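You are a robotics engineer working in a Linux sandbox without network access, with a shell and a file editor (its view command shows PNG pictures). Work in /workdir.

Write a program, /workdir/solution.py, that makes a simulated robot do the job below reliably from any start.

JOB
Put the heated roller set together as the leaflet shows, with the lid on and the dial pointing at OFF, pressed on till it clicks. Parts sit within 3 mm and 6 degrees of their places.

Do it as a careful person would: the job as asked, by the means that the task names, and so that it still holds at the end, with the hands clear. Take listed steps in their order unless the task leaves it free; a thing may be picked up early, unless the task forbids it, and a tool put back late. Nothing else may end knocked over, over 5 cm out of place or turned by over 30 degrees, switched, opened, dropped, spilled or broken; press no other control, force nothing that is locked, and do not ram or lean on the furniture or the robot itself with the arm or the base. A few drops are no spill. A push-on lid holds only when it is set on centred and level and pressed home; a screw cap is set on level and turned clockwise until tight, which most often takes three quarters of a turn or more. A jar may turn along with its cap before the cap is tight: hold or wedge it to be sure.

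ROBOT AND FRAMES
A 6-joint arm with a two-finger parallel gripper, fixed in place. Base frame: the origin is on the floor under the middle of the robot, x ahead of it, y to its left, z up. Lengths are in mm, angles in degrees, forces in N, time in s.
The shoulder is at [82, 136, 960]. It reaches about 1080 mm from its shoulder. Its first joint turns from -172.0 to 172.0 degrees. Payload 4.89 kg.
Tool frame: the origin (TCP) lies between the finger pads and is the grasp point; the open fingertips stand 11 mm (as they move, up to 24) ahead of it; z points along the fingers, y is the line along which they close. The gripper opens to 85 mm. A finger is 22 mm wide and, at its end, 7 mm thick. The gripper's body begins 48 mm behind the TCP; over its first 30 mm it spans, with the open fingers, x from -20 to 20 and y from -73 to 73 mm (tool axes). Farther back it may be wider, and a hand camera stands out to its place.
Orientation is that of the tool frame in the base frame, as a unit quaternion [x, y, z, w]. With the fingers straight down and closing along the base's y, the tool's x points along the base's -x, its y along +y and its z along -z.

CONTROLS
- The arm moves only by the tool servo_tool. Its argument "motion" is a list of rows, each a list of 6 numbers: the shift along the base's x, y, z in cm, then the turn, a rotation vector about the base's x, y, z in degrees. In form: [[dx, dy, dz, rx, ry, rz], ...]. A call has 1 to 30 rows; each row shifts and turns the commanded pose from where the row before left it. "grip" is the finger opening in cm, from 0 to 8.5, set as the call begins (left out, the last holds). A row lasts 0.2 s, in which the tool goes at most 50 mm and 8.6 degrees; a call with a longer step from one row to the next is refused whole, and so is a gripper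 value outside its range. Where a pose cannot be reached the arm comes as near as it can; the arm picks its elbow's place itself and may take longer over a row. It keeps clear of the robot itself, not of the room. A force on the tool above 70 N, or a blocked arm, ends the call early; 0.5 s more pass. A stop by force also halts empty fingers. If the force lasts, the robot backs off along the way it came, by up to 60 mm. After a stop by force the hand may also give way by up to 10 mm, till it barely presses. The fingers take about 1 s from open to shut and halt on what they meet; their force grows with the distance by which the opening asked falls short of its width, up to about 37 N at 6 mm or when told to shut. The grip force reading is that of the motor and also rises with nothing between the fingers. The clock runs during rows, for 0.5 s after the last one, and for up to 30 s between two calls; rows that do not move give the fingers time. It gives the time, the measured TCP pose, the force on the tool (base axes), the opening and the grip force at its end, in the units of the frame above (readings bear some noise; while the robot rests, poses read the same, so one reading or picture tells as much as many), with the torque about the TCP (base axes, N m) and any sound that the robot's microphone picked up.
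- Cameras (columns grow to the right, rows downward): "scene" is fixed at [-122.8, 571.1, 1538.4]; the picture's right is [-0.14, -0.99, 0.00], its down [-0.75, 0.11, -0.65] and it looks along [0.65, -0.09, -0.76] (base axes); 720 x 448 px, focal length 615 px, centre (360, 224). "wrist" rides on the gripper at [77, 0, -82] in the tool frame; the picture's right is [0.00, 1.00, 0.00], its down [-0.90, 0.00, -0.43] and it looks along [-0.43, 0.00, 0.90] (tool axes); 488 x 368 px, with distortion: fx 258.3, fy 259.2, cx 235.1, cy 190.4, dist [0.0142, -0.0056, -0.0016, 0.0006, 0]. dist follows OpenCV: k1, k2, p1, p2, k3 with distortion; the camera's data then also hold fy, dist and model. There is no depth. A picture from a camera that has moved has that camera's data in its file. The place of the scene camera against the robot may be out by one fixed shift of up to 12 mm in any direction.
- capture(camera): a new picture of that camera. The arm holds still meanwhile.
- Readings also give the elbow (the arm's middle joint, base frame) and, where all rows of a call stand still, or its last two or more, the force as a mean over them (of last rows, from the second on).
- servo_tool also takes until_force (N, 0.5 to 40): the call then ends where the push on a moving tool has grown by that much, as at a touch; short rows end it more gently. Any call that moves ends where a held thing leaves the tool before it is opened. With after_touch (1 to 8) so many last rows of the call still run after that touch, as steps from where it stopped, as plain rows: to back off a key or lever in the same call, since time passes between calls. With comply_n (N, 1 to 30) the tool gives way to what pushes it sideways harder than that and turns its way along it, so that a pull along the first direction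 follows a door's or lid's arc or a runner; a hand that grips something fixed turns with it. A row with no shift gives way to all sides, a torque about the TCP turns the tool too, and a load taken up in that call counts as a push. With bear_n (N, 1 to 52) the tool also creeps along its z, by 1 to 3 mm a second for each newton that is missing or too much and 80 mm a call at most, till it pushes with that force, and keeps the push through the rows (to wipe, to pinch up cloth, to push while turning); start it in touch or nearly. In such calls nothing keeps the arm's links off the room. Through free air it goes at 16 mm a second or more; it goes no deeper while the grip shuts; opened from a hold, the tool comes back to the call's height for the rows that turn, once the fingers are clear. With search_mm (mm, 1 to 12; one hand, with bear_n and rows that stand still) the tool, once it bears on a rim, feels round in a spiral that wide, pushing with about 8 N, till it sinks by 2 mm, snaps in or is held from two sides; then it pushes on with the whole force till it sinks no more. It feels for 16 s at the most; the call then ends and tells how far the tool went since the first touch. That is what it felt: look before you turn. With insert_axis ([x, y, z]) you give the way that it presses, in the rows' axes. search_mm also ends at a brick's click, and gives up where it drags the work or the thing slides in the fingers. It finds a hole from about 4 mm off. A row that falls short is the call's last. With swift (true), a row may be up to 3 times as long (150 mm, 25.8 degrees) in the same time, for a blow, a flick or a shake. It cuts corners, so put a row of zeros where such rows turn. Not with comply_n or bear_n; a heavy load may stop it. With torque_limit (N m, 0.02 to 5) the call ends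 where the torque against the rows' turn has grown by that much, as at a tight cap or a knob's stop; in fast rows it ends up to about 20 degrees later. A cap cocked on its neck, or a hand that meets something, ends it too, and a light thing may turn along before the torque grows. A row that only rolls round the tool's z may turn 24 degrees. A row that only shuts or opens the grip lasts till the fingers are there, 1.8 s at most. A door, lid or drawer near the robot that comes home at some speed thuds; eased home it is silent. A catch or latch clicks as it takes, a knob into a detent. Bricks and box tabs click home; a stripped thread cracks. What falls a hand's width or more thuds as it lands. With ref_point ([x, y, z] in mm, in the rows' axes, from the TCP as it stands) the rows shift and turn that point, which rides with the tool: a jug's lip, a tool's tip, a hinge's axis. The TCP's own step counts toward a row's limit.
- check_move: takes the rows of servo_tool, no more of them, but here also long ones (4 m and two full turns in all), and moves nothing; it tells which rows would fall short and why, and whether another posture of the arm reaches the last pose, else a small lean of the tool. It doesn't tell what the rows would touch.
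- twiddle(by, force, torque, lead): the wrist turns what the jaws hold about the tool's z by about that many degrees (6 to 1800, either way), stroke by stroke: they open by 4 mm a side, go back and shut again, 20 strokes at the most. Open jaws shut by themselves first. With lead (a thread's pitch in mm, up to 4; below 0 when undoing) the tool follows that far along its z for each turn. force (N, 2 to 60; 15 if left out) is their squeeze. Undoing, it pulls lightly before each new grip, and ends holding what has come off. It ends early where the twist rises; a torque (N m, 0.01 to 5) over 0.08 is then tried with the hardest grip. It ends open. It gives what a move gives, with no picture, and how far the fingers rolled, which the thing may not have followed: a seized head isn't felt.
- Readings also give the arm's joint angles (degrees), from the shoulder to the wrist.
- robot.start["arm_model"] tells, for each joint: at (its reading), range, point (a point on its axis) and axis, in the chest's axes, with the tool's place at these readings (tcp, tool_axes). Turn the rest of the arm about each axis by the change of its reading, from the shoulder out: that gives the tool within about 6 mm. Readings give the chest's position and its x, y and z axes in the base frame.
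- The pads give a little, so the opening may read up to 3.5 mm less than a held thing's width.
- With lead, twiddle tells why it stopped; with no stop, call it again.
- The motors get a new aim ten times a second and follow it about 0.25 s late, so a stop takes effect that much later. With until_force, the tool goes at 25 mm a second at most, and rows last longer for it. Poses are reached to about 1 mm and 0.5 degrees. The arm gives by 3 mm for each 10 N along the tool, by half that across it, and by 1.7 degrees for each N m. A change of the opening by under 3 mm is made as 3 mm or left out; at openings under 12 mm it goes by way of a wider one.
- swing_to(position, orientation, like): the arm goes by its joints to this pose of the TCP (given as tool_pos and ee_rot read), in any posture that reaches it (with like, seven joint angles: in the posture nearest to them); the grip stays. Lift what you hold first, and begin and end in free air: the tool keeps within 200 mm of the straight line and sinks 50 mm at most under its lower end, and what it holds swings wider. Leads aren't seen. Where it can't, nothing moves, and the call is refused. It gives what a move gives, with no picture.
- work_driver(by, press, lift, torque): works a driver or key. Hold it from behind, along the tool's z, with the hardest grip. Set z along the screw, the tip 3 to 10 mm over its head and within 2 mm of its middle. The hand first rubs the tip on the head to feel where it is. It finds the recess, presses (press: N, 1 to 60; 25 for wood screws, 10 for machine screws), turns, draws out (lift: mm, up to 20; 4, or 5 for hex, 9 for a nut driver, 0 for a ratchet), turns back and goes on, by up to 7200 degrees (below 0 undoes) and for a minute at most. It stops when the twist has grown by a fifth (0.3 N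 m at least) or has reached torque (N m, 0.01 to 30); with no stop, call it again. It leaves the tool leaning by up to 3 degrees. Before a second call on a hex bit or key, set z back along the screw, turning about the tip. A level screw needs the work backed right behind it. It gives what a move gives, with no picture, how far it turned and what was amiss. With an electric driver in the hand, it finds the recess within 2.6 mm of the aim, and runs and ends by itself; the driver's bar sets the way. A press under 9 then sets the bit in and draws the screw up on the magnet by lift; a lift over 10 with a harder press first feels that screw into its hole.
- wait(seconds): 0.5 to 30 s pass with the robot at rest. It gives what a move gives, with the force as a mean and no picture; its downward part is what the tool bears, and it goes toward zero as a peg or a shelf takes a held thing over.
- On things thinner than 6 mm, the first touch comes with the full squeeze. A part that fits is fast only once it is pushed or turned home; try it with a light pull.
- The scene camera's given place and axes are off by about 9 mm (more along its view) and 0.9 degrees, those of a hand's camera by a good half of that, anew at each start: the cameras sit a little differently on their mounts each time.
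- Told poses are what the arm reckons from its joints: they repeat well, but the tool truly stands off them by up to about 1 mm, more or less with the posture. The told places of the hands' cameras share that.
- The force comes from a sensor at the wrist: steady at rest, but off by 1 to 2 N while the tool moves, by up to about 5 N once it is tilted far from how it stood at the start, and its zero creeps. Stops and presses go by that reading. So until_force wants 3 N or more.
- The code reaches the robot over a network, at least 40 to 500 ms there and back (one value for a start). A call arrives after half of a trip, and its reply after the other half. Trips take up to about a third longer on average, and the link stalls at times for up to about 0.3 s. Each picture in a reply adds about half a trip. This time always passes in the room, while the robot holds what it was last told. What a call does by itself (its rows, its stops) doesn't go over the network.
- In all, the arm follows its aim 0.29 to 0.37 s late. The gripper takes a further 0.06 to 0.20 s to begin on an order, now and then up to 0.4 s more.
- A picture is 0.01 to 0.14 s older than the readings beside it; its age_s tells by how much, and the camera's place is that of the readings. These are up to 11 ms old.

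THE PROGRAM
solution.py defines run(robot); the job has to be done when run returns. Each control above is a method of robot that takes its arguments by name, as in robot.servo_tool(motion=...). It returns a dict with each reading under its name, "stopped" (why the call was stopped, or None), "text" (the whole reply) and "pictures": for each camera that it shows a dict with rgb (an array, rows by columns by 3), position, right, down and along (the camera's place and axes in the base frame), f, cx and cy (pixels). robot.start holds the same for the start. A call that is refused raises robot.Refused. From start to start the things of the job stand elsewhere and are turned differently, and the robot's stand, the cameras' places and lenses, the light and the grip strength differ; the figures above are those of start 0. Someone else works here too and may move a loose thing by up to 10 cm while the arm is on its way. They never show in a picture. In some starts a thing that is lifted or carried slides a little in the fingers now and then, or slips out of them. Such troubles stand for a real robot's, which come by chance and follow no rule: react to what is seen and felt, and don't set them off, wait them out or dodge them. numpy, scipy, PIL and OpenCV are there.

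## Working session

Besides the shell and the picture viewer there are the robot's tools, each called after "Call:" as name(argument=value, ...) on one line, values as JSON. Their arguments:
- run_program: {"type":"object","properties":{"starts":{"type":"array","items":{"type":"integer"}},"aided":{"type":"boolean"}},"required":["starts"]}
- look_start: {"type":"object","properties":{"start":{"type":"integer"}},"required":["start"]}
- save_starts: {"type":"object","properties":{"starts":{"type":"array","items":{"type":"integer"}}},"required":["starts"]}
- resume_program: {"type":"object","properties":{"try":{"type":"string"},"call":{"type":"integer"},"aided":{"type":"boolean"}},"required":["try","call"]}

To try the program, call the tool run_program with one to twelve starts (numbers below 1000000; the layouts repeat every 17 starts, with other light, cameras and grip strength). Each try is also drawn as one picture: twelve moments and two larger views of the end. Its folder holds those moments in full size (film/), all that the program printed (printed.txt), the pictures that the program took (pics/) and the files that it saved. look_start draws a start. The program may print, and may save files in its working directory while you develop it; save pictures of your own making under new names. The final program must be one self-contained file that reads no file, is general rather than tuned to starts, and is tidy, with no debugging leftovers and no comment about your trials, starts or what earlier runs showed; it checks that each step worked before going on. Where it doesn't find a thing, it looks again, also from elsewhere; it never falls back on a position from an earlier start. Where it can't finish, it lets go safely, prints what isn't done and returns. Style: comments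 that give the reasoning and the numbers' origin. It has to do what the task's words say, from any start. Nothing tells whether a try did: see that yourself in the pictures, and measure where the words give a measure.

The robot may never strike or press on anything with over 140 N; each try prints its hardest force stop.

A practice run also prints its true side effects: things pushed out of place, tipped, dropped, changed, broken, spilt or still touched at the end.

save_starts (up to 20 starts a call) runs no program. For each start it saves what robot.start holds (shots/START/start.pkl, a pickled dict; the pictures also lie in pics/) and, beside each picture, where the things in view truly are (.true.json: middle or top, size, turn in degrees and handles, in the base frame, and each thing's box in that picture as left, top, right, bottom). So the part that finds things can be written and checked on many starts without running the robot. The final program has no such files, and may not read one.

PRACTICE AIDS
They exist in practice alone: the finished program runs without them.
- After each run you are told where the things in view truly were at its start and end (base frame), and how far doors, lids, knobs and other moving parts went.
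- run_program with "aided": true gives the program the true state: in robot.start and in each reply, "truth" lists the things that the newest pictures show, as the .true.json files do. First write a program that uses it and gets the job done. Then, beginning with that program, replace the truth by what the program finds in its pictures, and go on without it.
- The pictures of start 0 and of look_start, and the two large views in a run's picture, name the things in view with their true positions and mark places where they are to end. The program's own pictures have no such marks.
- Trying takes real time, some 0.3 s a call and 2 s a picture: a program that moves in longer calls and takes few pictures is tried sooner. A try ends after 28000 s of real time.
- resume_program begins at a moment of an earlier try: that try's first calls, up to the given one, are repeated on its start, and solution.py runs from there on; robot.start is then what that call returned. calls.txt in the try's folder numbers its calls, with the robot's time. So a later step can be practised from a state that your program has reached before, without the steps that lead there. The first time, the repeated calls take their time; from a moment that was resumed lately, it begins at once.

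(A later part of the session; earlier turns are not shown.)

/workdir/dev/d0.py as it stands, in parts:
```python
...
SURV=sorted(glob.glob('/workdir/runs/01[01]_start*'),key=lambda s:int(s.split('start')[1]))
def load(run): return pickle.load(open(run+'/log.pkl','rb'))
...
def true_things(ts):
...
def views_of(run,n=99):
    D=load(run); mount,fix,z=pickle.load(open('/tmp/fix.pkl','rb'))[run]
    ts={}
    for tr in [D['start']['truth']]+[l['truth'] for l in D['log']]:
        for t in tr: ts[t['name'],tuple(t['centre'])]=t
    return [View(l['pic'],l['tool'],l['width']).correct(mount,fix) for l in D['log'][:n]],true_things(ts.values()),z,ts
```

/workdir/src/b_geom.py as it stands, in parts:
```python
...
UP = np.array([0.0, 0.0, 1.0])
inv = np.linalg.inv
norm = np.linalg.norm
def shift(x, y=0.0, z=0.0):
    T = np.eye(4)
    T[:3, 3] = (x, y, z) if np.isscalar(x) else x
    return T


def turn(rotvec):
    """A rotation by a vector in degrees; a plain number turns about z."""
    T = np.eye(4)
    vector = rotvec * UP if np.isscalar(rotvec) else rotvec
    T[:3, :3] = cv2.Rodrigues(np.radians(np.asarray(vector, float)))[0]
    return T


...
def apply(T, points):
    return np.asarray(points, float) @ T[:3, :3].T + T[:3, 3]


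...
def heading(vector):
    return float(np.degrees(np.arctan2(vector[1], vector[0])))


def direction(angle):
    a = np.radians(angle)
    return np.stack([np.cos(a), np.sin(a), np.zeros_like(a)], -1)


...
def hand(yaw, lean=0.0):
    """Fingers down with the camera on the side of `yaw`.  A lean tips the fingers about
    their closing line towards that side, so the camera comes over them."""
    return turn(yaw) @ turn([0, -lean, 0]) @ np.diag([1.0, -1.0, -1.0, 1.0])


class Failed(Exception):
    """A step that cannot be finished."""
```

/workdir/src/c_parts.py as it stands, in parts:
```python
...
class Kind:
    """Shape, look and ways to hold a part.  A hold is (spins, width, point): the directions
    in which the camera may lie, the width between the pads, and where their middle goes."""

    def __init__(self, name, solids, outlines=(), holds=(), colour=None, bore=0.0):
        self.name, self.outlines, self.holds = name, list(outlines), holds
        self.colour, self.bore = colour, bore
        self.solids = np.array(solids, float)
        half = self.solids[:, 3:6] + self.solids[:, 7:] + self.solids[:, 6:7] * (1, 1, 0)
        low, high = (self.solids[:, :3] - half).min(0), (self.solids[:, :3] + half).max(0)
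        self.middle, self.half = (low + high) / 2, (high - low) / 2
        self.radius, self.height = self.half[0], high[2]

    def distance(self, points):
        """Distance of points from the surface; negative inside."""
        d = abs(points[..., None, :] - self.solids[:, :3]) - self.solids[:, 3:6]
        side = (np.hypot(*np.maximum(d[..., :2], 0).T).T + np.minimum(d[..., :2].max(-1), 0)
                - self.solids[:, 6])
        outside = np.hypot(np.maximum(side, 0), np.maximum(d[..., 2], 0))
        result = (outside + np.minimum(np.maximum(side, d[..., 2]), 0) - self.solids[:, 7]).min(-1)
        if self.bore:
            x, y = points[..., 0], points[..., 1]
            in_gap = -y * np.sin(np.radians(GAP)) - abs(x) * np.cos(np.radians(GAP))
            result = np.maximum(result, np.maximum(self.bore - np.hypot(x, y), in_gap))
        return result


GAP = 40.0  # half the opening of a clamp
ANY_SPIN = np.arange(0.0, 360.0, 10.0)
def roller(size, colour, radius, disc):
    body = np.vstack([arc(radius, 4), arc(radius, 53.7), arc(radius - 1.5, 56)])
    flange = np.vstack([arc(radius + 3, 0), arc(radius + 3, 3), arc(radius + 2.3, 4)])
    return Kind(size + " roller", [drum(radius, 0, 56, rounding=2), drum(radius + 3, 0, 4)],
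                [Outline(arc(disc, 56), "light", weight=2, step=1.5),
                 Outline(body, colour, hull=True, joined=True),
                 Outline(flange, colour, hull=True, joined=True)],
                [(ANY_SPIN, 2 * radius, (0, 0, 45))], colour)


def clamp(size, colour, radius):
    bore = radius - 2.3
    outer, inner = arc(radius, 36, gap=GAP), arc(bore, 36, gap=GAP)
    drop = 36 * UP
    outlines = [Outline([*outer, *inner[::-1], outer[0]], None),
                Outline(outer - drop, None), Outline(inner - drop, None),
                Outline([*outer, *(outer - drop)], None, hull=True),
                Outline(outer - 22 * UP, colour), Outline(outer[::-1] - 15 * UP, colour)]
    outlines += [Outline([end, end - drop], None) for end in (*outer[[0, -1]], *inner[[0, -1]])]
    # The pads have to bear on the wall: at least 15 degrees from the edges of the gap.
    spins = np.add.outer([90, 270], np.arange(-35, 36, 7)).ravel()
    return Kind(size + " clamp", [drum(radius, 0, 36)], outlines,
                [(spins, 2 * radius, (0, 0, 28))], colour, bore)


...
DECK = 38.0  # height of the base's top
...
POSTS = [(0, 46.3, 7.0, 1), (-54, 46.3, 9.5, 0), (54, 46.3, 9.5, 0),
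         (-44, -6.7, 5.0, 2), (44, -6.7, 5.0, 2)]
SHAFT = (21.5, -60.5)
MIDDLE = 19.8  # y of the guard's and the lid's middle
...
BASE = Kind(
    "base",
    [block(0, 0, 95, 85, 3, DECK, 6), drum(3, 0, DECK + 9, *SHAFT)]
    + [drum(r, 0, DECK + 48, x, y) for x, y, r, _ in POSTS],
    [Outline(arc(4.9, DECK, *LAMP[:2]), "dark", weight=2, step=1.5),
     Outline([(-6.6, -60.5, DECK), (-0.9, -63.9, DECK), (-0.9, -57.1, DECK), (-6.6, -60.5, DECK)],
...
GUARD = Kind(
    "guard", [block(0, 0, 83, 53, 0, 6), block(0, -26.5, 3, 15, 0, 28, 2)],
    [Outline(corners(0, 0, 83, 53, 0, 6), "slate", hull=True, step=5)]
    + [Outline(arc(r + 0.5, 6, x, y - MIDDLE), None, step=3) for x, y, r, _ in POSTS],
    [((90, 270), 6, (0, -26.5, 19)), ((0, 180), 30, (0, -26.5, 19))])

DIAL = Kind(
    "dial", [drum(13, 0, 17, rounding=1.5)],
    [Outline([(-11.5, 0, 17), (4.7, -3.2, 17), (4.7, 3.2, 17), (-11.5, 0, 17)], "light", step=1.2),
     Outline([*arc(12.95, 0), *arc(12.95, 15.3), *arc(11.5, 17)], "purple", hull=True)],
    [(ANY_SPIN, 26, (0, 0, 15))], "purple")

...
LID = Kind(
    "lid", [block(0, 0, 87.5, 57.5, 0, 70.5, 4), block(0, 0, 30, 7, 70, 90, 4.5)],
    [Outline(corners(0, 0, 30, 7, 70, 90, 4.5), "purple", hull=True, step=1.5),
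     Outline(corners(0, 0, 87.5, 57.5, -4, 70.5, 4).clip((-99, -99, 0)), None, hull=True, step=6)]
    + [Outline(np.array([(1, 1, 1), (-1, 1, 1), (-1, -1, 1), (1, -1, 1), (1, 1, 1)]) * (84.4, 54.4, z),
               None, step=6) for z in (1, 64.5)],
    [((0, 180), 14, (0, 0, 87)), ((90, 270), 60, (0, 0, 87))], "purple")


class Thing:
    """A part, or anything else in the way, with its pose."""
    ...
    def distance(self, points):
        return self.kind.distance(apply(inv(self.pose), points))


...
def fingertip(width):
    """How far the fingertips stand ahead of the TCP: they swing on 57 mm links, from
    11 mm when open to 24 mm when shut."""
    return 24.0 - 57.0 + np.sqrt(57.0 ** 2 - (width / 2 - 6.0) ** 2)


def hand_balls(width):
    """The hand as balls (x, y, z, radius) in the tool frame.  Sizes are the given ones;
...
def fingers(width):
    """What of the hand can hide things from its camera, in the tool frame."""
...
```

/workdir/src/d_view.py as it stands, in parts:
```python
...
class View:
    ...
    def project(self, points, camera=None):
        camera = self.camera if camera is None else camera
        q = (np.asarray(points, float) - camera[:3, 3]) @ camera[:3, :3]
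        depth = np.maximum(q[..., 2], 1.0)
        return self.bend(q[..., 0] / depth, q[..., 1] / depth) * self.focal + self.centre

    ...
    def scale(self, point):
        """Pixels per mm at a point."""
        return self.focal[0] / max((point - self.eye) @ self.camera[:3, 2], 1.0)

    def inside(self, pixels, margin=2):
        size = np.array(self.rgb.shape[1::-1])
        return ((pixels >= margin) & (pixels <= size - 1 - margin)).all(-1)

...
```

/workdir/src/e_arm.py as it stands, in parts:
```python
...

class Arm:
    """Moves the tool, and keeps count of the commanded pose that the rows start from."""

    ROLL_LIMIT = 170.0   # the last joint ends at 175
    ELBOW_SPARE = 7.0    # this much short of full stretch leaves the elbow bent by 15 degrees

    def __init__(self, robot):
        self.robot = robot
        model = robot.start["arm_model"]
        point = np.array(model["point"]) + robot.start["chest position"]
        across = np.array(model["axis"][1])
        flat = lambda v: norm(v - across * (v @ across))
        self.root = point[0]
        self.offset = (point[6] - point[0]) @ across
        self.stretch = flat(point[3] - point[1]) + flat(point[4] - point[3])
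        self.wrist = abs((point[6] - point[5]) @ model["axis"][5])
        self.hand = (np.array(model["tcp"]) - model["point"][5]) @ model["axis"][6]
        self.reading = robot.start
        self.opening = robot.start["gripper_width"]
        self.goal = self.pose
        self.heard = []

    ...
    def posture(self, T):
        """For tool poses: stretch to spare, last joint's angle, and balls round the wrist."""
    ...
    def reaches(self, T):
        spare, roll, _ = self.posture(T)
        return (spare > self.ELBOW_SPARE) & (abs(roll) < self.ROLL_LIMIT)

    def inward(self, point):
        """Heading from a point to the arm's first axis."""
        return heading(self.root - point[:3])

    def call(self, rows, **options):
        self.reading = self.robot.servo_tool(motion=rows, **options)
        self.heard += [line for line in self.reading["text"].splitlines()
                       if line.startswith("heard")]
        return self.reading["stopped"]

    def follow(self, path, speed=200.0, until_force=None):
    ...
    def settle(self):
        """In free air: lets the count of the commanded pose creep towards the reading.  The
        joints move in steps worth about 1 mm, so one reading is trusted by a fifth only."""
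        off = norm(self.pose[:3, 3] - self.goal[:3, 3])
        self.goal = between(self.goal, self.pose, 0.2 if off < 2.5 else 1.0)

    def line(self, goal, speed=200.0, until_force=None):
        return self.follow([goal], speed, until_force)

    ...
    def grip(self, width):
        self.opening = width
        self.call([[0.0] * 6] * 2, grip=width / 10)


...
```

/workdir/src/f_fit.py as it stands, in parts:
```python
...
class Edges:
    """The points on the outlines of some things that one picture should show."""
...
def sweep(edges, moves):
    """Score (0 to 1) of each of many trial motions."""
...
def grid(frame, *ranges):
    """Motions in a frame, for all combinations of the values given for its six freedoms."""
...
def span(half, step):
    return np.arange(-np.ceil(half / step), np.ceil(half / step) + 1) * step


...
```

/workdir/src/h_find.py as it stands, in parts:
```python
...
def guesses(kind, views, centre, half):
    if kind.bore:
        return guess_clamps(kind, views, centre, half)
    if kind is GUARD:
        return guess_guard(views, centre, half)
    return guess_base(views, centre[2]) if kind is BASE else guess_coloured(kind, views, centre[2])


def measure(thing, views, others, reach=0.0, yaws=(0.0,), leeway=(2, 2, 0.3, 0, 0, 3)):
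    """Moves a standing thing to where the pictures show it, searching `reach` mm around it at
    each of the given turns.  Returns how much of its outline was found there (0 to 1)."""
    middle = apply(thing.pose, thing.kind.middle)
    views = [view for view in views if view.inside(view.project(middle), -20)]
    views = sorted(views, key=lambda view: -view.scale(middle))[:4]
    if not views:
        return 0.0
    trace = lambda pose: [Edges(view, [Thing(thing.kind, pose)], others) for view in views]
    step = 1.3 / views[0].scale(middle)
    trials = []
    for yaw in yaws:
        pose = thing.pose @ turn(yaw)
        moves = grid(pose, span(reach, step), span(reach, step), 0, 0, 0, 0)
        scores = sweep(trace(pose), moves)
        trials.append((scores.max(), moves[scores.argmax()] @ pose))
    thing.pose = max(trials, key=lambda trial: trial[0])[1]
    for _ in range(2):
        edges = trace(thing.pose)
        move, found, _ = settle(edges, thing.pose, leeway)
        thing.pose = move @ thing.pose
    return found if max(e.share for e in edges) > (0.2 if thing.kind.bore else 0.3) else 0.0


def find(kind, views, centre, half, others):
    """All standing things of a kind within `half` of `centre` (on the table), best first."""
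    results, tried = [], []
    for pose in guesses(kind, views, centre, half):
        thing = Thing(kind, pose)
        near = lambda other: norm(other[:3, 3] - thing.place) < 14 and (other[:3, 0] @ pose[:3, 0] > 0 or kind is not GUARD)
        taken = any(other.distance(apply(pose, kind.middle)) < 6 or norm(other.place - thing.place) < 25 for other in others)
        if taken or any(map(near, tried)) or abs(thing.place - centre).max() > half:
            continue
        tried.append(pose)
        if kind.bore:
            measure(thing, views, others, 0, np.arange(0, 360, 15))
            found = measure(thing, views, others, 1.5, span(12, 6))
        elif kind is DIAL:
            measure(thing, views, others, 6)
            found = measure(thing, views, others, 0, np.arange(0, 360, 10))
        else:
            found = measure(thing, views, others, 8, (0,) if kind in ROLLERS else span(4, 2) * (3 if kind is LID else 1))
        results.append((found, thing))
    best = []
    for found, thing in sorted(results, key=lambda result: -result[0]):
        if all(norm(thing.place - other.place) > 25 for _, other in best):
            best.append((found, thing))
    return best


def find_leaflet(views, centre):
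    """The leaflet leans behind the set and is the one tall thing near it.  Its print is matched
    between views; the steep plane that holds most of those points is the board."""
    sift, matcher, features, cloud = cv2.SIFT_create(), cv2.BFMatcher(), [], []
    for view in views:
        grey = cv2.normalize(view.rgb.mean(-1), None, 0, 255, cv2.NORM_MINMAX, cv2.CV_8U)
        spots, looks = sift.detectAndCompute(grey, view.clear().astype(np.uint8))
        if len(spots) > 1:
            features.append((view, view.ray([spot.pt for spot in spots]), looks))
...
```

View /workdir/start0/pics/000_scene.png

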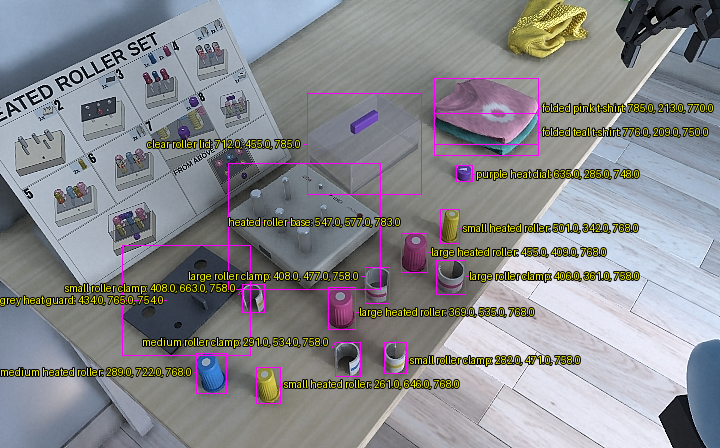

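```bash
cd /workdir; tail -n 32 runs/006_start0/printed.txt | cut -c1-260; cat runs/008_start0/printed.txt | cut -c1-300 | head -40; cat shots/0/pics/*scene.true.json 2>/dev/null | head -c 2500; ls shots/0 shots/0/pics
```

```text
above 271.9 [585.5, 600.6, 888.6] [ 0.3  0.6 -0.4] F [-0.3, 0.0, 0.1] T [0.01, -0.05, 0.01] w 28.5 36.9 -89.8 []
enter 274.0 [585.4, 600.8, 874.6] [ 0.2  0.8 -0.4] F [0.0, 0.3, 0.1] T [-0.05, 0.0, 0.03] w 28.5 37.3 -89.8 []
in 277.5 [585.5, 600.6, 829.8] [0.3 0.6 3.8] F [-2.2, -0.5, 7.8] T [-0.09, 0.03, 0.05] w 28.5 36.4 -89.9 []
open 279.3 [585.5, 600.7, 829.8] [0.3 0.7 3.8] F [-0.7, 1.0, 0.1] T [-0.14, -0.1, 0.04] w 34.7 0.1 -89.8 ['mean force: [-0.54, 0.79, 0.04]']
up 280.6 [585.3, 600.5, 895.5] [ 0.1  0.5 -0.5] F [-0.1, -0.1, 0.4] T [0.02, 0.01, 0.02] w 34.7 0.2 -89.8 []
[('small heated roller', [586.0, 600.0, 812.0], 11.0, 0), ('small roller clamp', [585.0, 601.0, 806.0], 39.0, 0)]
dial down 288.6 [635.2, 285.7, 767.4] [ 0.2  0.7 -0.6] F [-0.1, -0.2, -0.2] T [0.03, 0.0, 0.02] w 45.6 0.1 -75.1 []
grip 290.4 [635.2, 285.7, 767.5] [ 0.2  0.7 -0.5] F [-0.1, -0.2, 0.1] T [0.03, 0.0, 0.02] w 25.7 37.2 -75.1 ['mean force: [-0.09, -0.12, -0.07]']
lift 292.2 [635.1, 285.9, 928.0] [0.1 0.9 0. ] F [-0.2, 0.0, -0.7] T [0.0, -0.02, 0.0] w 25.7 36.4 -75.1 []
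above 300.3 [601.6, 546.1, 822.4] [-0.7  1.9 -0.6] F [-0.3, -0.2, 0.7] T [0.04, -0.05, -0.02] w 25.7 36.7 167.0 []
STOP stopped in row 6: the force on the tool changed by as much as was asked; the commanded pose now lies on the row's line, as far along as the tool got
enter 302.2 [601.5, 546.0, 816.5] [0. 0. 0.] F [-0.1, 0.3, 1.0] T [-0.01, -0.02, 0.01] w 25.7 36.4 167.0 ["stopped in row 6: the force on the tool changed by as much as was asked; the commanded pose now lies on the row's line, as far along as the tool got"]
STOP stopped in row 3: the force on the tool changed by as much as was asked; the commanded pose now lies on the row's line, as far along as the tool got
in 303.4 [601.8, 545.9, 816.5] [0. 0. 0.] F [0.2, 0.1, 1.4] T [-0.03, 0.0, 0.01] w 25.7 37.1 167.0 ["stopped in row 3: the force on the tool changed by as much as was asked; the commanded pose now lies on the row's line, as far along as the tool got"]
press 304.6 [601.7, 546.0, 816.5] [-0.1  0.1  2. ] F [-0.9, -0.7, 5.0] T [-0.01, 0.0, 0.01] w 25.7 37.0 167.0 []
press 305.6 [601.7, 546.0, 816.5] [-0.1  0.1  4. ] F [-1.8, -1.5, 8.9] T [-0.01, 0.02, 0.01] w 25.7 37.5 167.0 []
press 306.8 [601.7, 546.0, 816.5] [-0.1  0.1  6. ] F [-2.8, -2.2, 13.0] T [-0.02, 0.03, 0.0] w 25.7 36.5 167.0 []
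press 307.8 [601.7, 546.0, 816.5] [-0.1  0.1  8. ] F [-3.5, -2.5, 17.1] T [-0.1, 0.07, 0.0] w 25.7 36.9 167.1 []
press 308.9 [601.7, 546.0, 816.5] [-0.1  0.1 10. ] F [-4.6, -3.1, 20.9] T [-0.12, 0.08, -0.01] w 25.7 36.3 167.1 []
press 310.0 [602.2, 546.4, 816.0] [ 0.4  0.5 11.5] F [-3.8, -2.2, 23.1] T [-0.1, 0.09, -0.01] w 25.7 37.2 167.1 []
open 312.2 [602.2, 546.5, 816.0] [ 0.4  0.6 11.5] F [-0.2, 0.2, 0.9] T [-0.01, -0.02, 0.0] w 31.6 0.0 167.1 ['mean force: [-0.06, 0.11, 0.97]']
up 313.6 [601.6, 546.3, 874.6] [-0.2  0.4  0.1] F [0.2, -0.1, -1.2] T [0.03, 0.02, 0.0] w 31.6 0.1 167.1 []
[('purple heat dial', [602.0, 544.0, 788.0], 41.0, 0)]
lid down 322.0 [711.6, 455.0, 839.0] [-0.4  0.   0. ] F [0.2, 0.1, 0.3] T [-0.02, 0.03, 0.02] w 31.6 0.0 79.8 []
grip 323.8 [711.6, 455.0, 839.2] [-0.4  0.   0.2] F [0.1, -0.2, 0.4] T [0.12, 0.11, 0.04] w 13.9 36.9 79.7 ['mean force: [0.15, 0.24, 0.36]']
lift 325.6 [711.1, 455.1, 998.8] [-0.9  0.1 -0.2] F [0.0, 0.3, -1.5] T [-0.04, 0.02, 0.0] w 13.9 36.6 79.8 []
above 330.3 [534.3, 591.6, 944.6] [-0.1 -0.8 -0.4] F [0.3, 0.1, -1.5] T [-0.02, 0.08, 0.01] w 13.9 36.8 2.2 []
enter 332.3 [534.6, 591.5, 931.0] [ 0.2 -0.9  0. ] F [0.7, 0.3, -1.8] T [-0.03, 0.13, 0.03] w 13.9 36.9 2.2 []
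in 336.0 [534.6, 591.8, 877.1] [ 0.2 -0.6  2.1] F [0.7, 0.9, 2.2] T [-0.04, -0.05, -0.03] w 13.9 37.0 2.2 []
open 338.2 [534.5, 591.6, 877.2] [ 0.1 -0.8  2.2] F [-0.3, 0.9, 0.1] T [-0.14, -0.04, 0.0] w 18.3 0.1 2.2 ['mean force: [-0.42, 0.58, 0.16]']
up 339.5 [534.5, 591.8, 945.2] [ 0.1 -0.6  0.2] F [-0.6, 0.5, -0.5] T [-0.08, -0.07, 0.01] w 18.3 0.0 2.2 []
[('heated roller base', [547.0, 577.0, 783.0], 40.0, 0), ('grey heat guard', [534.0, 592.0, 792.0], 40.0, 0), ('medium heated roller', [518.0, 612.0, 812.0], 141.0, 0), ('medium roller clamp', [517.0, 614.0, 806.0], 36.0, 0), ('clear roller lid', [535.0, 592.0
al 328.2 [601.9, 544.6, 829.8] [-0.2  0.4 -0.2] F [-0.3, -0.2, 0.6] T [0.02, -0.03, 0.01] w 0.0 29.9 166.9 []
STOP stopped in row 6: the force on the tool changed by as much as was asked; the commanded pose now lies on the row's line, as far along as the tool got
in 329.9 [602.4, 544.5, 820.2] [0. 0. 0.] F [0.0, 0.4, 1.0] T [-0.05, -0.01, 0.02] w 0.0 29.6 166.9 ["stopped in row 6: the force on the tool changed by as much as was asked; the commanded pose now lies on the row's line, as far along as the tool got"]
[('purple heat dial', [602.0, 544.0, 788.0], 35.0, 0, [780.0, 797.0])]
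press 331.2 [602.5, 544.5, 820.1] [0.1 0.  2.4] F [-0.3, -0.1, 4.2] T [-0.06, 0.05, 0.02] w 0.0 26.8 166.9 []
[('purple heat dial', [602.0, 544.0, 788.0], 35.0, 0, [780.0, 797.0])]
press 332.5 [602.5, 544.6, 820.0] [0.1 0.1 4.8] F [-1.9, -1.4, 10.2] T [-0.08, 0.08, 0.01] w 0.0 26.8 166.9 []
[('purple heat dial', [602.0, 544.0, 788.0], 35.0, 0, [779.0, 797.0])]
press 333.8 [602.3, 544.6, 820.0] [-0.1  0.1  7.3] F [-0.4, -1.5, 13.5] T [-0.11, 0.05, 0.01] w 0.0 27.5 166.9 []
[('purple heat dial', [602.0, 544.0, 788.0], 35.0, 0, [779.0, 796.0])]
press 335.1 [602.4, 544.6, 819.9] [0.  0.1 9.7] F [-3.2, -2.6, 17.4] T [-0.15, 0.15, 0.02] w 0.0 27.3 166.9 []
[('purple heat dial', [602.0, 544.0, 788.0], 35.0, 0, [779.0, 796.0])]
press 336.4 [602.5, 544.6, 819.7] [ 0.1  0.1 12. ] F [-4.5, -3.8, 23.3] T [-0.17, 0.23, 0.02] w 0.0 26.9 166.9 []
[('purple heat dial', [602.0, 544.0, 788.0], 35.0, 0, [779.0, 796.0])]
press 337.7 [602.1, 544.2, 819.1] [-0.3 -0.3 13.9] F [-4.6, -3.6, 25.9] T [-0.19, 0.21, 0.01] w 0.0 27.2 166.9 ['heard: snap']
[('purple heat dial', [602.0, 544.0, 787.0], 35.0, 0, [778.0, 795.0])]
press 339.0 [602.1, 544.2, 819.0] [-0.3 -0.3 16.3] F [-6.4, -4.7, 31.8] T [-0.23, 0.23, 0.01] w 0.0 27.1 166.9 []
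[('purple heat dial', [602.0, 544.0, 787.0], 35.0, 0, [778.0, 795.0])]
press 340.3 [602.1, 544.2, 819.0] [-0.3 -0.3 18.8] F [-7.5, -5.4, 35.5] T [-0.24, 0.22, 0.01] w 0.0 26.8 166.9 []
[('purple heat dial', [602.0, 544.0, 787.0], 35.0, 0, [778.0, 795.0])]
[('purple heat dial', [602.0, 544.0, 787.0], 35.0, 0, [778.0, 795.0])]
{"time_s": 0.0, "things": [{"name": "heated roller base", "centre": [547.0, 577.0, 783.0], "size": [190.0, 170.0, 86.0], "yaw": 40.0, "tilt": 0, "foot_top_z": [740.0, 826.0], "box": [228, 163, 380, 289]}, {"name": "grey heat guard", "centre": [434.0, 765.0, 754.0], "size": [166.0, 106.0, 28.0], "yaw": -43.0, "tilt": 0, "foot_top_z": [740.0, 768.0], "box": [122, 245, 250, 355]}, {"name": "large heated roller", "centre": [455.0, 409.0, 768.0], "size": [40.0, 40.0, 56.0], "yaw": -180.0, "tilt": 0, "foot_top_z": [740.0, 796.0], "box": [401, 233, 427, 272]}, {"name": "large roller clamp", "centre": [408.0, 477.0, 758.0], "size": [39.0, 34.0, 36.0], "yaw": -14.0, "tilt": 0, "foot_top_z": [740.0, 776.0], "box": [365, 267, 389, 303]}, {"name": "medium heated roller", "centre": [289.0, 722.0, 768.0], "size": [34.0, 34.0, 56.0], "yaw": 50.0, "tilt": 0, "foot_top_z": [740.0, 796.0], "box": [196, 353, 226, 393]}, {"name": "medium roller clamp", "centre": [291.0, 534.0, 758.0], "size": [33.0, 29.0, 36.0], "yaw": -128.0, "tilt": 0, "foot_top_z": [740.0, 776.0], "box": [335, 342, 360, 376]}, {"name": "large heated roller", "centre": [369.0, 535.0, 768.0], "size": [40.0, 40.0, 56.0], "yaw": -39.0, "tilt": 0, "foot_top_z": [740.0, 796.0], "box": [328, 287, 355, 329]}, {"name": "large roller clamp", "centre": [406.0, 361.0, 758.0], "size": [39.0, 34.0, 36.0], "yaw": 105.0, "tilt": 0, "foot_top_z": [740.0, 776.0], "box": [436, 260, 465, 294]}, {"name": "small heated roller",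 "centre": [501.0, 342.0, 768.0], "size": [29.0, 29.0, 56.0], "yaw": -18.0, "tilt": 0, "foot_top_z": [740.0, 796.0], "box": [440, 209, 459, 243]}, {"name": "small roller clamp", "centre": [408.0, 663.0, 758.0], "size": [29.0, 25.0, 36.0], "yaw": -106.0, "tilt": 0, "foot_top_z": [740.0, 776.0], "box": [242, 284, 264, 312]}, {"name": "small heated roller", "centre": [261.0, 646.0, 768.0], "size": [29.0, 29.0, 56.0], "yaw": -78.0, "tilt": 0, "foot_top_z": [740.0, 796.0], "box": [256, 367, 280, 403]}, {"name": "small roller clamp", "centre": [282.0, 471.0, 758.0], "size": [29.0, 25.0, 36.0], "yaw": 36.0, "tilt": 0, "foot_top_z": [740.0, 776.0], "box": [384, 342, 406, 373]}, {"name": "clear roller lid", "centre": [712.0, 455.0, 785.0], "size": [175.0, 115.0, 90.0], "yaw": 126.0, "tilt": 0, "foot_top_z": [740.0, 830.0], "box": [307, 93, 421, 194]}, {"name": "purple heat dial", "centre": [635.0, 285.0, 748.0], "size": [26.0, 26.0, 17.0], "yaw": -99.0, "tilt": 0, "foot_top_z": [740.0, 757.0], "box": [456, 165, 47shots/0:
pics
start.pkl

shots/0/pics:
000_scene.json
000_scene.png
000_scene.true.json
000_wrist.json
000_wrist.png
000_wrist.true.json
```

```bash
cd /workdir; df -h . | tail -1; ls runs/011_start0 runs/011_start0/pics runs/002_start7 runs/002_start7/pics | head -90; head -c 900 runs/011_start0/pics/*_wrist.json | head -50; head -20 runs/011_start0/calls.txt | cut -c1-200
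```

```text
/dev/vda        252G  1.9G   80G   3% /
runs/002_start7:
pics

runs/002_start7/pics:
000_scene.json
000_scene.png
000_wrist.json
000_wrist.png

runs/011_start0:
calls.txt
film
film.png
log.pkl
pics
printed.txt
solution.py

runs/011_start0/pics:
000_scene.json
000_scene.png
000_wrist.json
000_wrist.png
003_wrist.json
003_wrist.png
006_wrist.json
006_wrist.png
009_wrist.json
009_wrist.png
011_wrist.json
011_wrist.png
014_wrist.json
014_wrist.png
016_wrist.json
016_wrist.png
019_wrist.json
019_wrist.png
021_wrist.json
021_wrist.png
024_wrist.json
024_wrist.png
026_wrist.json
026_wrist.png
029_wrist.json
029_wrist.png
==> runs/011_start0/pics/000_wrist.json <==
{"position": [480.5, 56.6, 1108.3], "right": [0.0001, 1.0, -0.0003], "down": [0.9024, -0.0, 0.4309], "along": [0.4309, -0.0002, -0.9024], "f": 258.3, "cx": 235.1, "cy": 190.4, "fy": 259.2, "dist": [0.0142, -0.0056, -0.0016, 0.0006, 0], "model": "radial", "age_s": 0.113}
==> runs/011_start0/pics/003_wrist.json <==
{"position": [467.7, 433.4, 1123.1], "right": [-0.7261, 0.6877, -0.0052], "down": [0.6194, 0.6573, 0.4292], "along": [0.2986, 0.3084, -0.9032], "f": 258.3, "cx": 235.1, "cy": 190.4, "fy": 259.2, "dist": [0.0142, -0.0056, -0.0016, 0.0006, 0], "model": "radial", "age_s": 0.117}
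==> runs/011_start0/pics/006_wrist.json <==
{"position": [537.0, 299.2, 1122.9], "right": [-0.1538, 0.9881, 0.0055], "down": [0.8932, 0.1367, 0.4285], "along": [0.4227, 0.0709, -0.9035], "f": 258.3, "cx": 235.1, "cy": 190.4, "fy": 259.2, "dist": [0.0142, -0.0056, -0.0016, 0.0006, 0], "model": "radial", "age_s": 0.126}
==> runs/011_start0/pics/009_wrist.json <==
{"position": [378.8, 378.0, 1122.3], "right": [-0.765, 0.6441, -0.0041], "down": [0.5799, 0.6914, 0.431], "along": [0.2804, 0.3272, -0.9024], "f": 258.3, "cx": 235.1, "cy": 190.4, "fy": 259.2, "dist": [0.0142, -0.0056, -0.0016, 0.0006, 0], "model": "radial", "age_s": 0.128}
==> runs/011_start0/pics/011_wrist.json <==
{"position": [274.8, 519.4, 1122.6], "right": [-0.9999, -0.0099, 0.0001], "down": [-0.0089, 0.9016, 0.4323], "along": [-0.0043, 0.4323, -0.9017], "f": 258.3, "cx": 235.1, "cy": 190.4, "fy": 259.2, "dist": [0.0142, -0.0056, -0.0016, 0.0006, 0], "model": "radial", "age_s": 0.127}
==> runs/011_start0/pics/014_wrist.json <==
{"position": [364.0, 652.5, 1107.5], "right": [-0.9077, 0.4197, 0.0006], "down": [0.3422, 0.7391, 0.5802], "along": [0.243, 0.5268, -0.8145], "f": 258.3, "cx": 235.1, "cy": 190.4, "fy": 259.2, "dist": [0.0142, -0.0056, -0.0016, 0.0006, 0], "model": "radial", "age_s": 0.115}
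==> runs/011_start0/pics/016_wrist.json <==
{"position": [546.2, 576.1, 1122.2], "right": [-0.7661, 0.6427, -0.0026], "down": [0.5786, 0.6914, 0.4325], "along": [0.2798, 0.3298, -0.9016], "f": 258.3, "cx": 235.1, "cy": 190.4, "fy": 259.2, "dist": [0.0142, -0.0056, -0.0016, 0.0006, 0], "model": "radial", "age_s": 0.115}
==> runs/011_start0/pics/019_wrist.json <==
{"position": [653.3, 410.1, 1107.9], "right": [-0.5651, 0.825, -0.002], "down": [0.6717, 0.4615, 0.5795], "along": [0.479, 0.3261, -0.8149], "f": 258.3, "cx": 235.1, "cy": 190.4, "fy": 259.2, "dist": [0.0142, -0.0056, -0.0016, 0.0006, 0], "model": "radial", "age_s": 0.114}
==> runs/011_start0/pics/021_wrist.json <==
{"position": [494.8, 608.1, 1022.4], "right": [0.5034, 0.864, 0.0024], "down": [0.7792, -0.4552, 0.4308], "along": [0.3734, -0.215, -0.9024], "f": 258.3, "cx": 235.1, "cy": 190.4, "fy": 259.2, "dist": [0.0142, -0.0056, -0.0016, 0.0006, 0], "model": "radial", "age_s": 0.129}
==> runs/011_start0/pics/024_wrist.json <==
{"position": [393.5, 447.3, 953.0], "right": [-0.6421, 0.7667, -0.0011], "down": [0.3765, 0.3166, 0.8706], "along": [0.6678, 0.5586, -0.492], "f": 258.3, "cx": 235.1, "cy": 190.4, "fy": 259.2, "dist": [0.0142, -0.0056, -0.0016, 0.0006, 0], "model": "radial", "age_s": 0.11}
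==> runs/011_start0/pics/026_wrist.json <==
{"position": [538.6, 561.1, 1034.3], "right": [-0.8647, 0.5023, 0.0031], "down": [0.4845, 0.8323, 0.2694], "along": [0.1327, 0.2345, -0.963], "f": 258.3, "cx": 235.1, "cy": 190.4, "fy": 259.2, "dist": [0.0142, -0.0056, -0.0016, 0.0006, 0], "model": "radial", "age_s": 0.123}
==> runs/011_start0/pics/029_wrist.json <==
{"position": [587.2, 530.4, 1022.0], "right": [-0.7669, -0.6417, 0.0009], "down": [-0.5786, 0.692, 0.4317], "along": [-0.2777, 0.3306, -0.902], "f": 258.3, "cx": 235.1, "cy": 190.4, "fy": 259.2, "dist": [0.0142, -0.0056, -0.0016, 0.0006, 0], "model": "radial", "age_s": 0.116}1 1.5 s servo_tool
2 5.0 s servo_tool
3 5.1 s capture
4 7.6 s servo_tool
5 7.7 s capture
6 10.2 s servo_tool
7 10.3 s capture
8 12.8 s servo_tool
9 12.9 s capture
10 15.3 s servo_tool
11 15.3 s capture
12 17.9 s servo_tool
13 17.9 s capture
14 20.5 s servo_tool
15 20.6 s capture
16 23.7 s servo_tool
17 23.8 s capture
18 27.3 s servo_tool
19 27.4 s capture
20 30.1 s servo_tool
```

```bash
cd /workdir; python - <<'E'
import re
p='src/b_geom.py'; s=open(p).read()
s=s.replace('''    """A step that cannot be finished."""
''','''    """A step that cannot be finished."""


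class Slipped(Exception):
    """The part has left the fingers."""
''')
open(p,'w').write(s)

p='src/c_parts.py'; s=open(p).read()
s=s.replace('''    """Shape, look and ways to hold a part.  A hold is (spins, width, point): the directions
    in which the camera may lie, the width between the pads, and where their middle goes."""

    def __init__(self, name, solids, outlines=(), holds=(), colour=None, bore=0.0):
        self.name, self.outlines, self.holds = name, list(outlines), holds
        self.colour, self.bore = colour, bore
''','''    """Shape, look and ways to hold a part.  A hold is (spins, width, point): the directions
    in which the camera may lie, the width between the pads, and where their middle goes.
    `period` is the turn after which the part looks the same, `entry` how high over its seat
    it first meets the others, `least` how much of its outline a picture must show to be it."""

    def __init__(self, name, solids, outlines=(), holds=(), colour=None, bore=0.0,
                 period=360.0, entry=0.0, least=0.6):
        self.name, self.outlines, self.holds = name, list(outlines), holds
        self.colour, self.bore = colour, bore
        self.period, self.entry, self.least = period, entry, least
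''')
s=s.replace("[(ANY_SPIN, 2 * radius, (0, 0, 45))], colour)","[(ANY_SPIN, 2 * radius, (0, 0, 45))], colour, period=10, entry=42, least=0.7)")
s=s.replace("[(spins, 2 * radius, (0, 0, 28))], colour, bore)","[(spins, 2 * radius, (0, 0, 28))], colour, bore, entry=52, least=0.55)")
s=s.replace("[((90, 270), 6, (0, -26.5, 19)), ((0, 180), 30, (0, -26.5, 19))])","[((90, 270), 6, (0, -26.5, 20.5)), ((0, 180), 30, (0, -26.5, 20.5))], entry=48)")
s=s.replace('''[(ANY_SPIN, 26, (0, 0, 15))], "purple")''','''[(ANY_SPIN, 26, (0, 0, 15))], "purple", entry=7, least=0.65)''')
s=s.replace('''((90, 270), 60, (0, 0, 87))], "purple")
''','''((90, 270), 60, (0, 0, 87))], "purple",
    period=180, entry=62, least=0.5)

# The leaflet's steps: each part with its seat in the base's frame.  Rollers stand on the 6 mm
# guard, clamps on the rollers' 4 mm flanges; the dial stays 2 mm high till it is pressed.
STEPS = [(GUARD, shift(0, MIDDLE, DECK))]
STEPS += [(kinds[size], shift(x, y, DECK + z)) for row in (POSTS[:3], POSTS[3:])
          for kinds, z in ((ROLLERS, 6), (CLAMPS, 10)) for x, y, _, size in row]
STEPS += [(DIAL, shift(*SHAFT, DECK + 2)), (LID, shift(0, MIDDLE, DECK))]
''')
s=s.replace("GAP = 40.0","GAP = 43.0")
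open(p,'w').write(s)

p='src/e_arm.py'; s=open(p).read()
s=s.replace('''        self.opening = robot.start["gripper_width"]
''','''        self.load = None   # width of the part in the fingers
''')
s=s.replace('''    def call(self, rows, **options):
        self.reading = self.robot.servo_tool(motion=rows, **options)
        self.heard += [line for line in self.reading["text"].splitlines()
                       if line.startswith("heard")]
        return self.reading["stopped"]
''','''    def within_reach(self, T):
        """The pose, drawn towards the robot as far as the arm's length asks."""
        for _ in range(100):
            if self.posture(T)[0] > self.ELBOW_SPARE:
                break
            T = shift(4 * direction(self.inward(T[:3, 3]))) @ T
        return T

    def call(self, rows, **options):
        self.reading = self.robot.servo_tool(motion=rows, **options)
        self.heard += [line for line in self.reading["text"].splitlines()
                       if line.startswith("heard")]
        stopped = self.reading["stopped"]
        if stopped:
            # Lets the arm come to rest, and emptied fingers close.
            self.call(STILL)
        if self.load and self.width < self.load - 4:
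            self.load, self.goal = None, self.pose
            raise Slipped
        return stopped
''')
s=s.replace('''class Arm:
''','''STILL = [[0.0] * 6] * 2


class Arm:
''')
s=s.replace('''        self.opening = width
        self.call([[0.0] * 6] * 2, grip=width / 10)
''','''        self.load = None
        self.call(STILL, grip=width / 10)
''')
open(p,'w').write(s)

p='src/h_find.py'; s=open(p).read()
a=s.index('def measure('); b=s.index('def find(')
s=s[:a]+'''def measure(thing, views, others, reach=0.0, yaws=(0.0,), leeway=(2, 2, 0.3, 0, 0, 3), riders=()):
    """Moves a standing thing, with those that ride on it, to where the pictures show it,
    searching `reach` mm around it at each of the given turns.  Returns how much of its outline
    was found there (0 to 1), or None if too little of it is in view to tell."""
    middle = apply(thing.pose, thing.kind.middle)
    views = [view for view in views if view.inside(view.project(middle), -20)]
    views = sorted(views, key=lambda view: -view.scale(middle))[:4]
    if not views:
        return None
    group = lambda move: [Thing(member.kind, move @ member.pose) for member in (thing, *riders)]
    trace = lambda move: [Edges(view, group(move), others) for view in views]
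    step = 1.3 / views[0].scale(middle)
    trials = []
    for yaw in yaws:
        turned = thing.pose @ turn(yaw) @ inv(thing.pose)
        moves = grid(thing.pose, span(reach, step), span(reach, step), 0, 0, 0, 0)
        scores = sweep(trace(turned), moves)
        trials.append((scores.max(), moves[scores.argmax()] @ turned))
    move = max(trials, key=lambda trial: trial[0])[1]
    for _ in range(2):
        edges = trace(move)
        fine, found, _ = settle(edges, move @ thing.pose, leeway)
        move = fine @ move
    if max(e.share for e in edges) < (0.2 if thing.kind.bore or riders else 0.3):
        return None
    for member in (thing, *riders):
        member.pose = move @ member.pose
    return found


def examine(thing, views, others, reach):
    """Measures a loose part afresh, with every turn that it may have."""
    kind = thing.kind
    if kind.bore:
        measure(thing, views, others, reach, (0, 120, 240))
        measure(thing, views, others, 0, np.arange(0, 360, 12))
        return measure(thing, views, others, 1.5, span(12, 4))
    if kind is DIAL:
        measure(thing, views, others, reach)
        return measure(thing, views, others, 0, np.arange(0, 360, 10))
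    return measure(thing, views, others, reach, {LID: span(12, 4), GUARD: span(4, 2), BASE: span(4, 2)}.get(kind, (0,)))


'''+s[b:]
a=s.index("    results, tried = [], []"); b=s.index('def find_leaflet')
s=s[:a]+'''    results, tried = [], []
    for pose in guesses(kind, views, centre, half):
        thing = Thing(kind, pose)
        near = lambda other: norm(other[:3, 3] - thing.place) < 8 and (other[:3, 0] @ pose[:3, 0] > 0 or kind is not GUARD)
        taken = any(other.distance(apply(pose, kind.middle)) < 6 or norm(other.place - thing.place) < 25 for other in others)
        if taken or any(map(near, tried)) or abs(thing.place - centre).max() > half:
            continue
        tried.append(pose)
        found = examine(thing, views, others, 2 if kind.bore else 12) or 0
        if found > kind.least:
            results.append((found, thing))
            others = [*others, thing] if found > 0.85 else others
    return sorted(results, key=lambda result: -result[0])


'''+s[b:]
s=s.replace('''"""All standing things of a kind within `half` of `centre` (on the table), best first."""''','''"""Sightings (found, thing) of a standing kind within `half` of `centre`, best first."""''')
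open(p,'w').write(s)
E
cat > src/i_plan.py <<'E'
# ---------------------------------------------------------------- choosing a grasp

LEANS = np.array([0, 10, -10, 20, -20, 30, -30, 40, -40, 50, -50])
# By how much the fingers are wider than a part to come round it, and to let go of it between
# its neighbours; the opening changes by no less than 3 mm.
OPEN, RELEASE = 20.0, 6.0
LIFT = 65.0   # this far straight up, a part is off its post and over its neighbours


def grasp_pose(point, width, spin, lean):
    """The tool's pose in a part's frame.  The pads' middle is 11 mm from their tip and from
    their sides; a leaning pad reaches lower with its corner and is set higher by as much."""
    higher = 11 * (abs(direction(lean)).sum() - 1)
    return shift(point + higher * UP) @ hand(spin, lean) @ shift(0, 0, 11 - fingertip(width))


def gaps(arm, poses, balls, things, table):
    """For each tool pose, the free space between hand or wrist and the table, then each thing."""
    points = np.einsum("mij,nj->mni", poses[:, :3, :3], balls[:, :3]) + poses[:, None, :3, 3]
    points = np.concatenate([points, arm.posture(poses)[2]], 1)
    radii = np.concatenate([balls[:, 3], np.full(4, 65.0)])
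    return np.stack([(distance - radii).min(-1) for distance in
                     (points[..., 2] - table, *(thing.distance(points) for thing in things))], -1)


def effort(arm, poses, width, things, table, lift):
    """How bad each tool pose is: infinite where it or the way up from it is out of reach, or
    where the hand touches something; else growing as room and reach get tight."""
    cost = np.full(len(poses), np.inf)
    ok = arm.reaches(poses) & arm.reaches(shift(0, 0, lift) @ poses)
    if ok.any():
        spare, roll, _ = arm.posture(poses[ok])
        room = gaps(arm, poses[ok], hand_balls(width), things, table)
        tight = (np.maximum(10 - room, 0) ** 2).sum(-1) / 10
        cost[ok] = np.where(room.min(-1) > 0.5, tight + abs(roll) / 90 + np.maximum(30 - spare, 0) / 10, np.inf)
    return cost


class Plan:
    """The best grasp that serves both to take a part and to set it down at `target`.
    A part that looks the same when turned is set down with whatever turn suits the hand."""

    def __init__(self, arm, part, target, others, table):
        kind, self.cost = part.kind, np.inf
        near = lambda pose: [Thing(kind, pose)] + [
            other for other in others if other.distance(pose[:3, 3]) < 350]
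        for rank, (spins, width, point) in enumerate(kind.holds):
            grasps = np.array([grasp_pose(point, width, spin, lean) for lean in LEANS for spin in spins])
            take, put = (effort(arm, pose @ grasps, width + wider, near(pose), table, lift).reshape(len(LEANS), -1)
                         for pose, wider, lift in ((part.pose, OPEN, LIFT), (target, RELEASE, kind.entry + 12)))
            turns = np.subtract.outer(spins, spins).T
            # Upright fingers and the first hold, on flat faces, keep a part best.
            cost = take[:, :, None] + put[:, None, :] + abs(LEANS)[:, None, None] / 5 + 30 * rank
            cost = np.where(turns % kind.period == 0, cost, np.inf)
            if cost.min() < self.cost:
                lean, i, j = np.unravel_index(cost.argmin(), cost.shape)
                self.cost, self.width, self.turn = cost.min(), width, turn(float(turns[i, j]))
                self.grasp = grasps[lean * len(spins) + i]
E
cat > dev/t_plan.py <<'E'
exec(open('/workdir/dev/d0.py').read())
class R: pass
def truth(n):
    ts={}
    for f in glob.glob(f'/workdir/shots/{n}/pics/*.true.json'):
        for t in json.load(open(f))['things']: ts[t['name'],tuple(t['centre'])]=t
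    return ts
leaf={}
for run in SURV:
    n=int(run.split('start')[1]); vs,th,z,_=views_of(run,7); leaf[n]=find_leaflet(vs,th[0].place)
for n in range(17):
    r=R(); r.start=pickle.load(open(f'/workdir/shots/{n}/start.pkl','rb')); arm=Arm(r)
    th=true_things(truth(n).values()); base=[t for t in th if t.kind is BASE][0]; loose=[t for t in th if t is not base]; fitted=[]
    s='%2d(%d)'%(n,len(th)); t0=time.time()
    for kind,seat in STEPS:
        c=[t for t in loose if t.kind is kind]
        if not c: s+=' --'; fitted.append(Thing(kind,base.pose@seat)); continue
        part=c[0]; loose.remove(part)
        P=Plan(arm,part,base.pose@seat,[base,*loose,*fitted]+([leaf[n]] if n in leaf else []),740)
        if P.cost<1e9:
            lean=np.degrees(np.arcsin(-P.grasp[2,0]*-1)); s+=' %s%.0f/%.0f/%.0f'%(kind.name[-1],P.cost,heading(np.cross(P.grasp[:3,1],-UP)),lean)
        else: s+=' '+kind.name+' NONE'
        fitted.append(Thing(kind,base.pose@seat))
    print(s,'%.1fs'%(time.time()-t0))
E
python dev/t_plan.py
```

```text
 0(14) d10/-90/0 r5/-170/0 r5/30/0 r5/-90/0 p15/-125/0 p9/-125/0 p9/125/0 r5/-140/0 r5/-40/0 p8/-62/0 p8/-125/0 l9/-70/0 d7/0/0 1.0s
 1(14) d45/180/-30 r5/-120/0 r5/170/0 r5/10/0 medium clamp NONE p9/-55/0 p9/-55/0 r5/-120/0 r5/-50/0 p8/-118/0 p7/-83/0 l9/-90/0 d8/180/0 0.8s
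 2(14) d9/-90/0 r5/-100/0 r5/170/0 r5/40/0 p14/-125/0 p9/-125/0 p10/-55/0 r5/-80/0 r5/-60/0 p8/-83/0 p9/-62/0 l8/-80/0 d8/180/0 1.0s
 3(14) d9/-90/0 r5/-80/0 r5/-90/0 r5/120/0 p14/-125/0 p9/-55/0 p10/-55/0 r5/60/0 r5/-130/0 p7/-118/0 p8/-125/0 l8/-110/0 d7/180/0 1.0s
 4(14) d11/-90/-10 r5/50/0 r5/20/0 r5/30/0 p14/-125/0 p9/-125/0 p10/-125/0 r5/70/0 r5/120/0 p8/-62/0 p8/118/0 l9/-110/0 d7/180/0 0.9s
 5(14) d9/-90/0 r5/-40/0 r5/80/0 r5/10/0 p14/-125/0 p9/-55/0 p10/-125/0 r5/-80/0 r5/80/0 p8/-55/0 p7/-76/0 l9/90/0 d8/180/0 0.9s
 6(14) d12/90/-20 r5/-20/0 r5/40/0 r5/170/0 p13/55/0 p10/125/0 p10/-125/0 r5/110/0 r5/-80/0 p7/83/0 p7/97/0 l10/70/0 d8/180/0 0.8s
 7(14) d45/0/30 r5/-100/0 r5/-40/0 r5/-20/0 p14/-125/0 p10/-55/0 p10/-55/0 r5/20/0 r5/50/0 p7/-111/0 p9/-69/-10 l8/-100/0 d7/180/0 0.9s
 8(14) d12/-90/-20 r5/40/0 r5/-120/0 r5/-20/0 p15/-55/0 p19/62/30 p9/-125/0 r5/120/0 r5/130/0 p8/-83/0 p8/-125/0 l9/70/0 d9/180/0 0.8s
 9(14) d13/-90/-10 r5/-90/0 r5/170/0 r5/-70/0 p13/-55/0 p10/55/0 p10/-55/0 r5/-110/0 r5/50/0 p8/69/0 p7/-62/0 l9/-110/0 d18/180/-50 0.9s
10(14) d9/-90/0 r5/-50/0 r5/-40/0 r5/160/0 p13/-125/0 p10/125/0 p9/-125/0 r5/50/0 r5/-100/0 p7/-104/0 p7/-111/0 l8/-110/0 d8/180/0 0.9s
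11(14) d10/-90/-10 r5/-90/0 r5/0/0 r5/60/0 p14/-55/0 large clamp NONE p9/-125/0 r5/20/0 r5/110/0 p8/-111/0 p14/104/20 l10/70/0 d9/180/-10 0.8s
12(14) d9/-90/0 r5/-30/0 r5/-160/0 r5/120/0 p14/-55/0 p9/-55/0 p10/-55/0 r5/160/0 r5/-50/0 p7/-90/0 p8/-90/0 l8/-90/0 d8/180/0 0.9s
13(14) d11/-90/0 r5/-100/0 r5/-30/0 r5/-100/0 p13/55/0 p32/-83/-50 p10/55/0 r5/-120/0 r5/140/0 p7/62/0 p7/55/0 l10/90/0 d7/180/0 0.9s
14(14) d10/-90/0 r5/140/0 r5/60/0 r5/100/0 p14/-55/0 p10/-125/0 p9/-125/0 r5/-150/0 r5/-50/0 p8/76/0 p7/-125/0 l9/-100/0 d11/180/-20 0.9s
15(14) d9/-90/0 r5/-100/0 r5/80/0 r5/140/0 p13/-55/0 p10/-55/0 p9/-125/0 r5/170/0 r5/10/0 p8/-69/0 p8/-111/0 l9/-90/0 d7/180/0 0.9s
16(14) d40/0/-20 r5/-70/0 r8/40/-10 r5/100/0 p13/-55/0 p28/-97/40 p10/55/0 r8/60/-10 r5/-40/0 p15/76/-20 p8/-62/0 l10/110/0 d9/180/-10 0.8s
```

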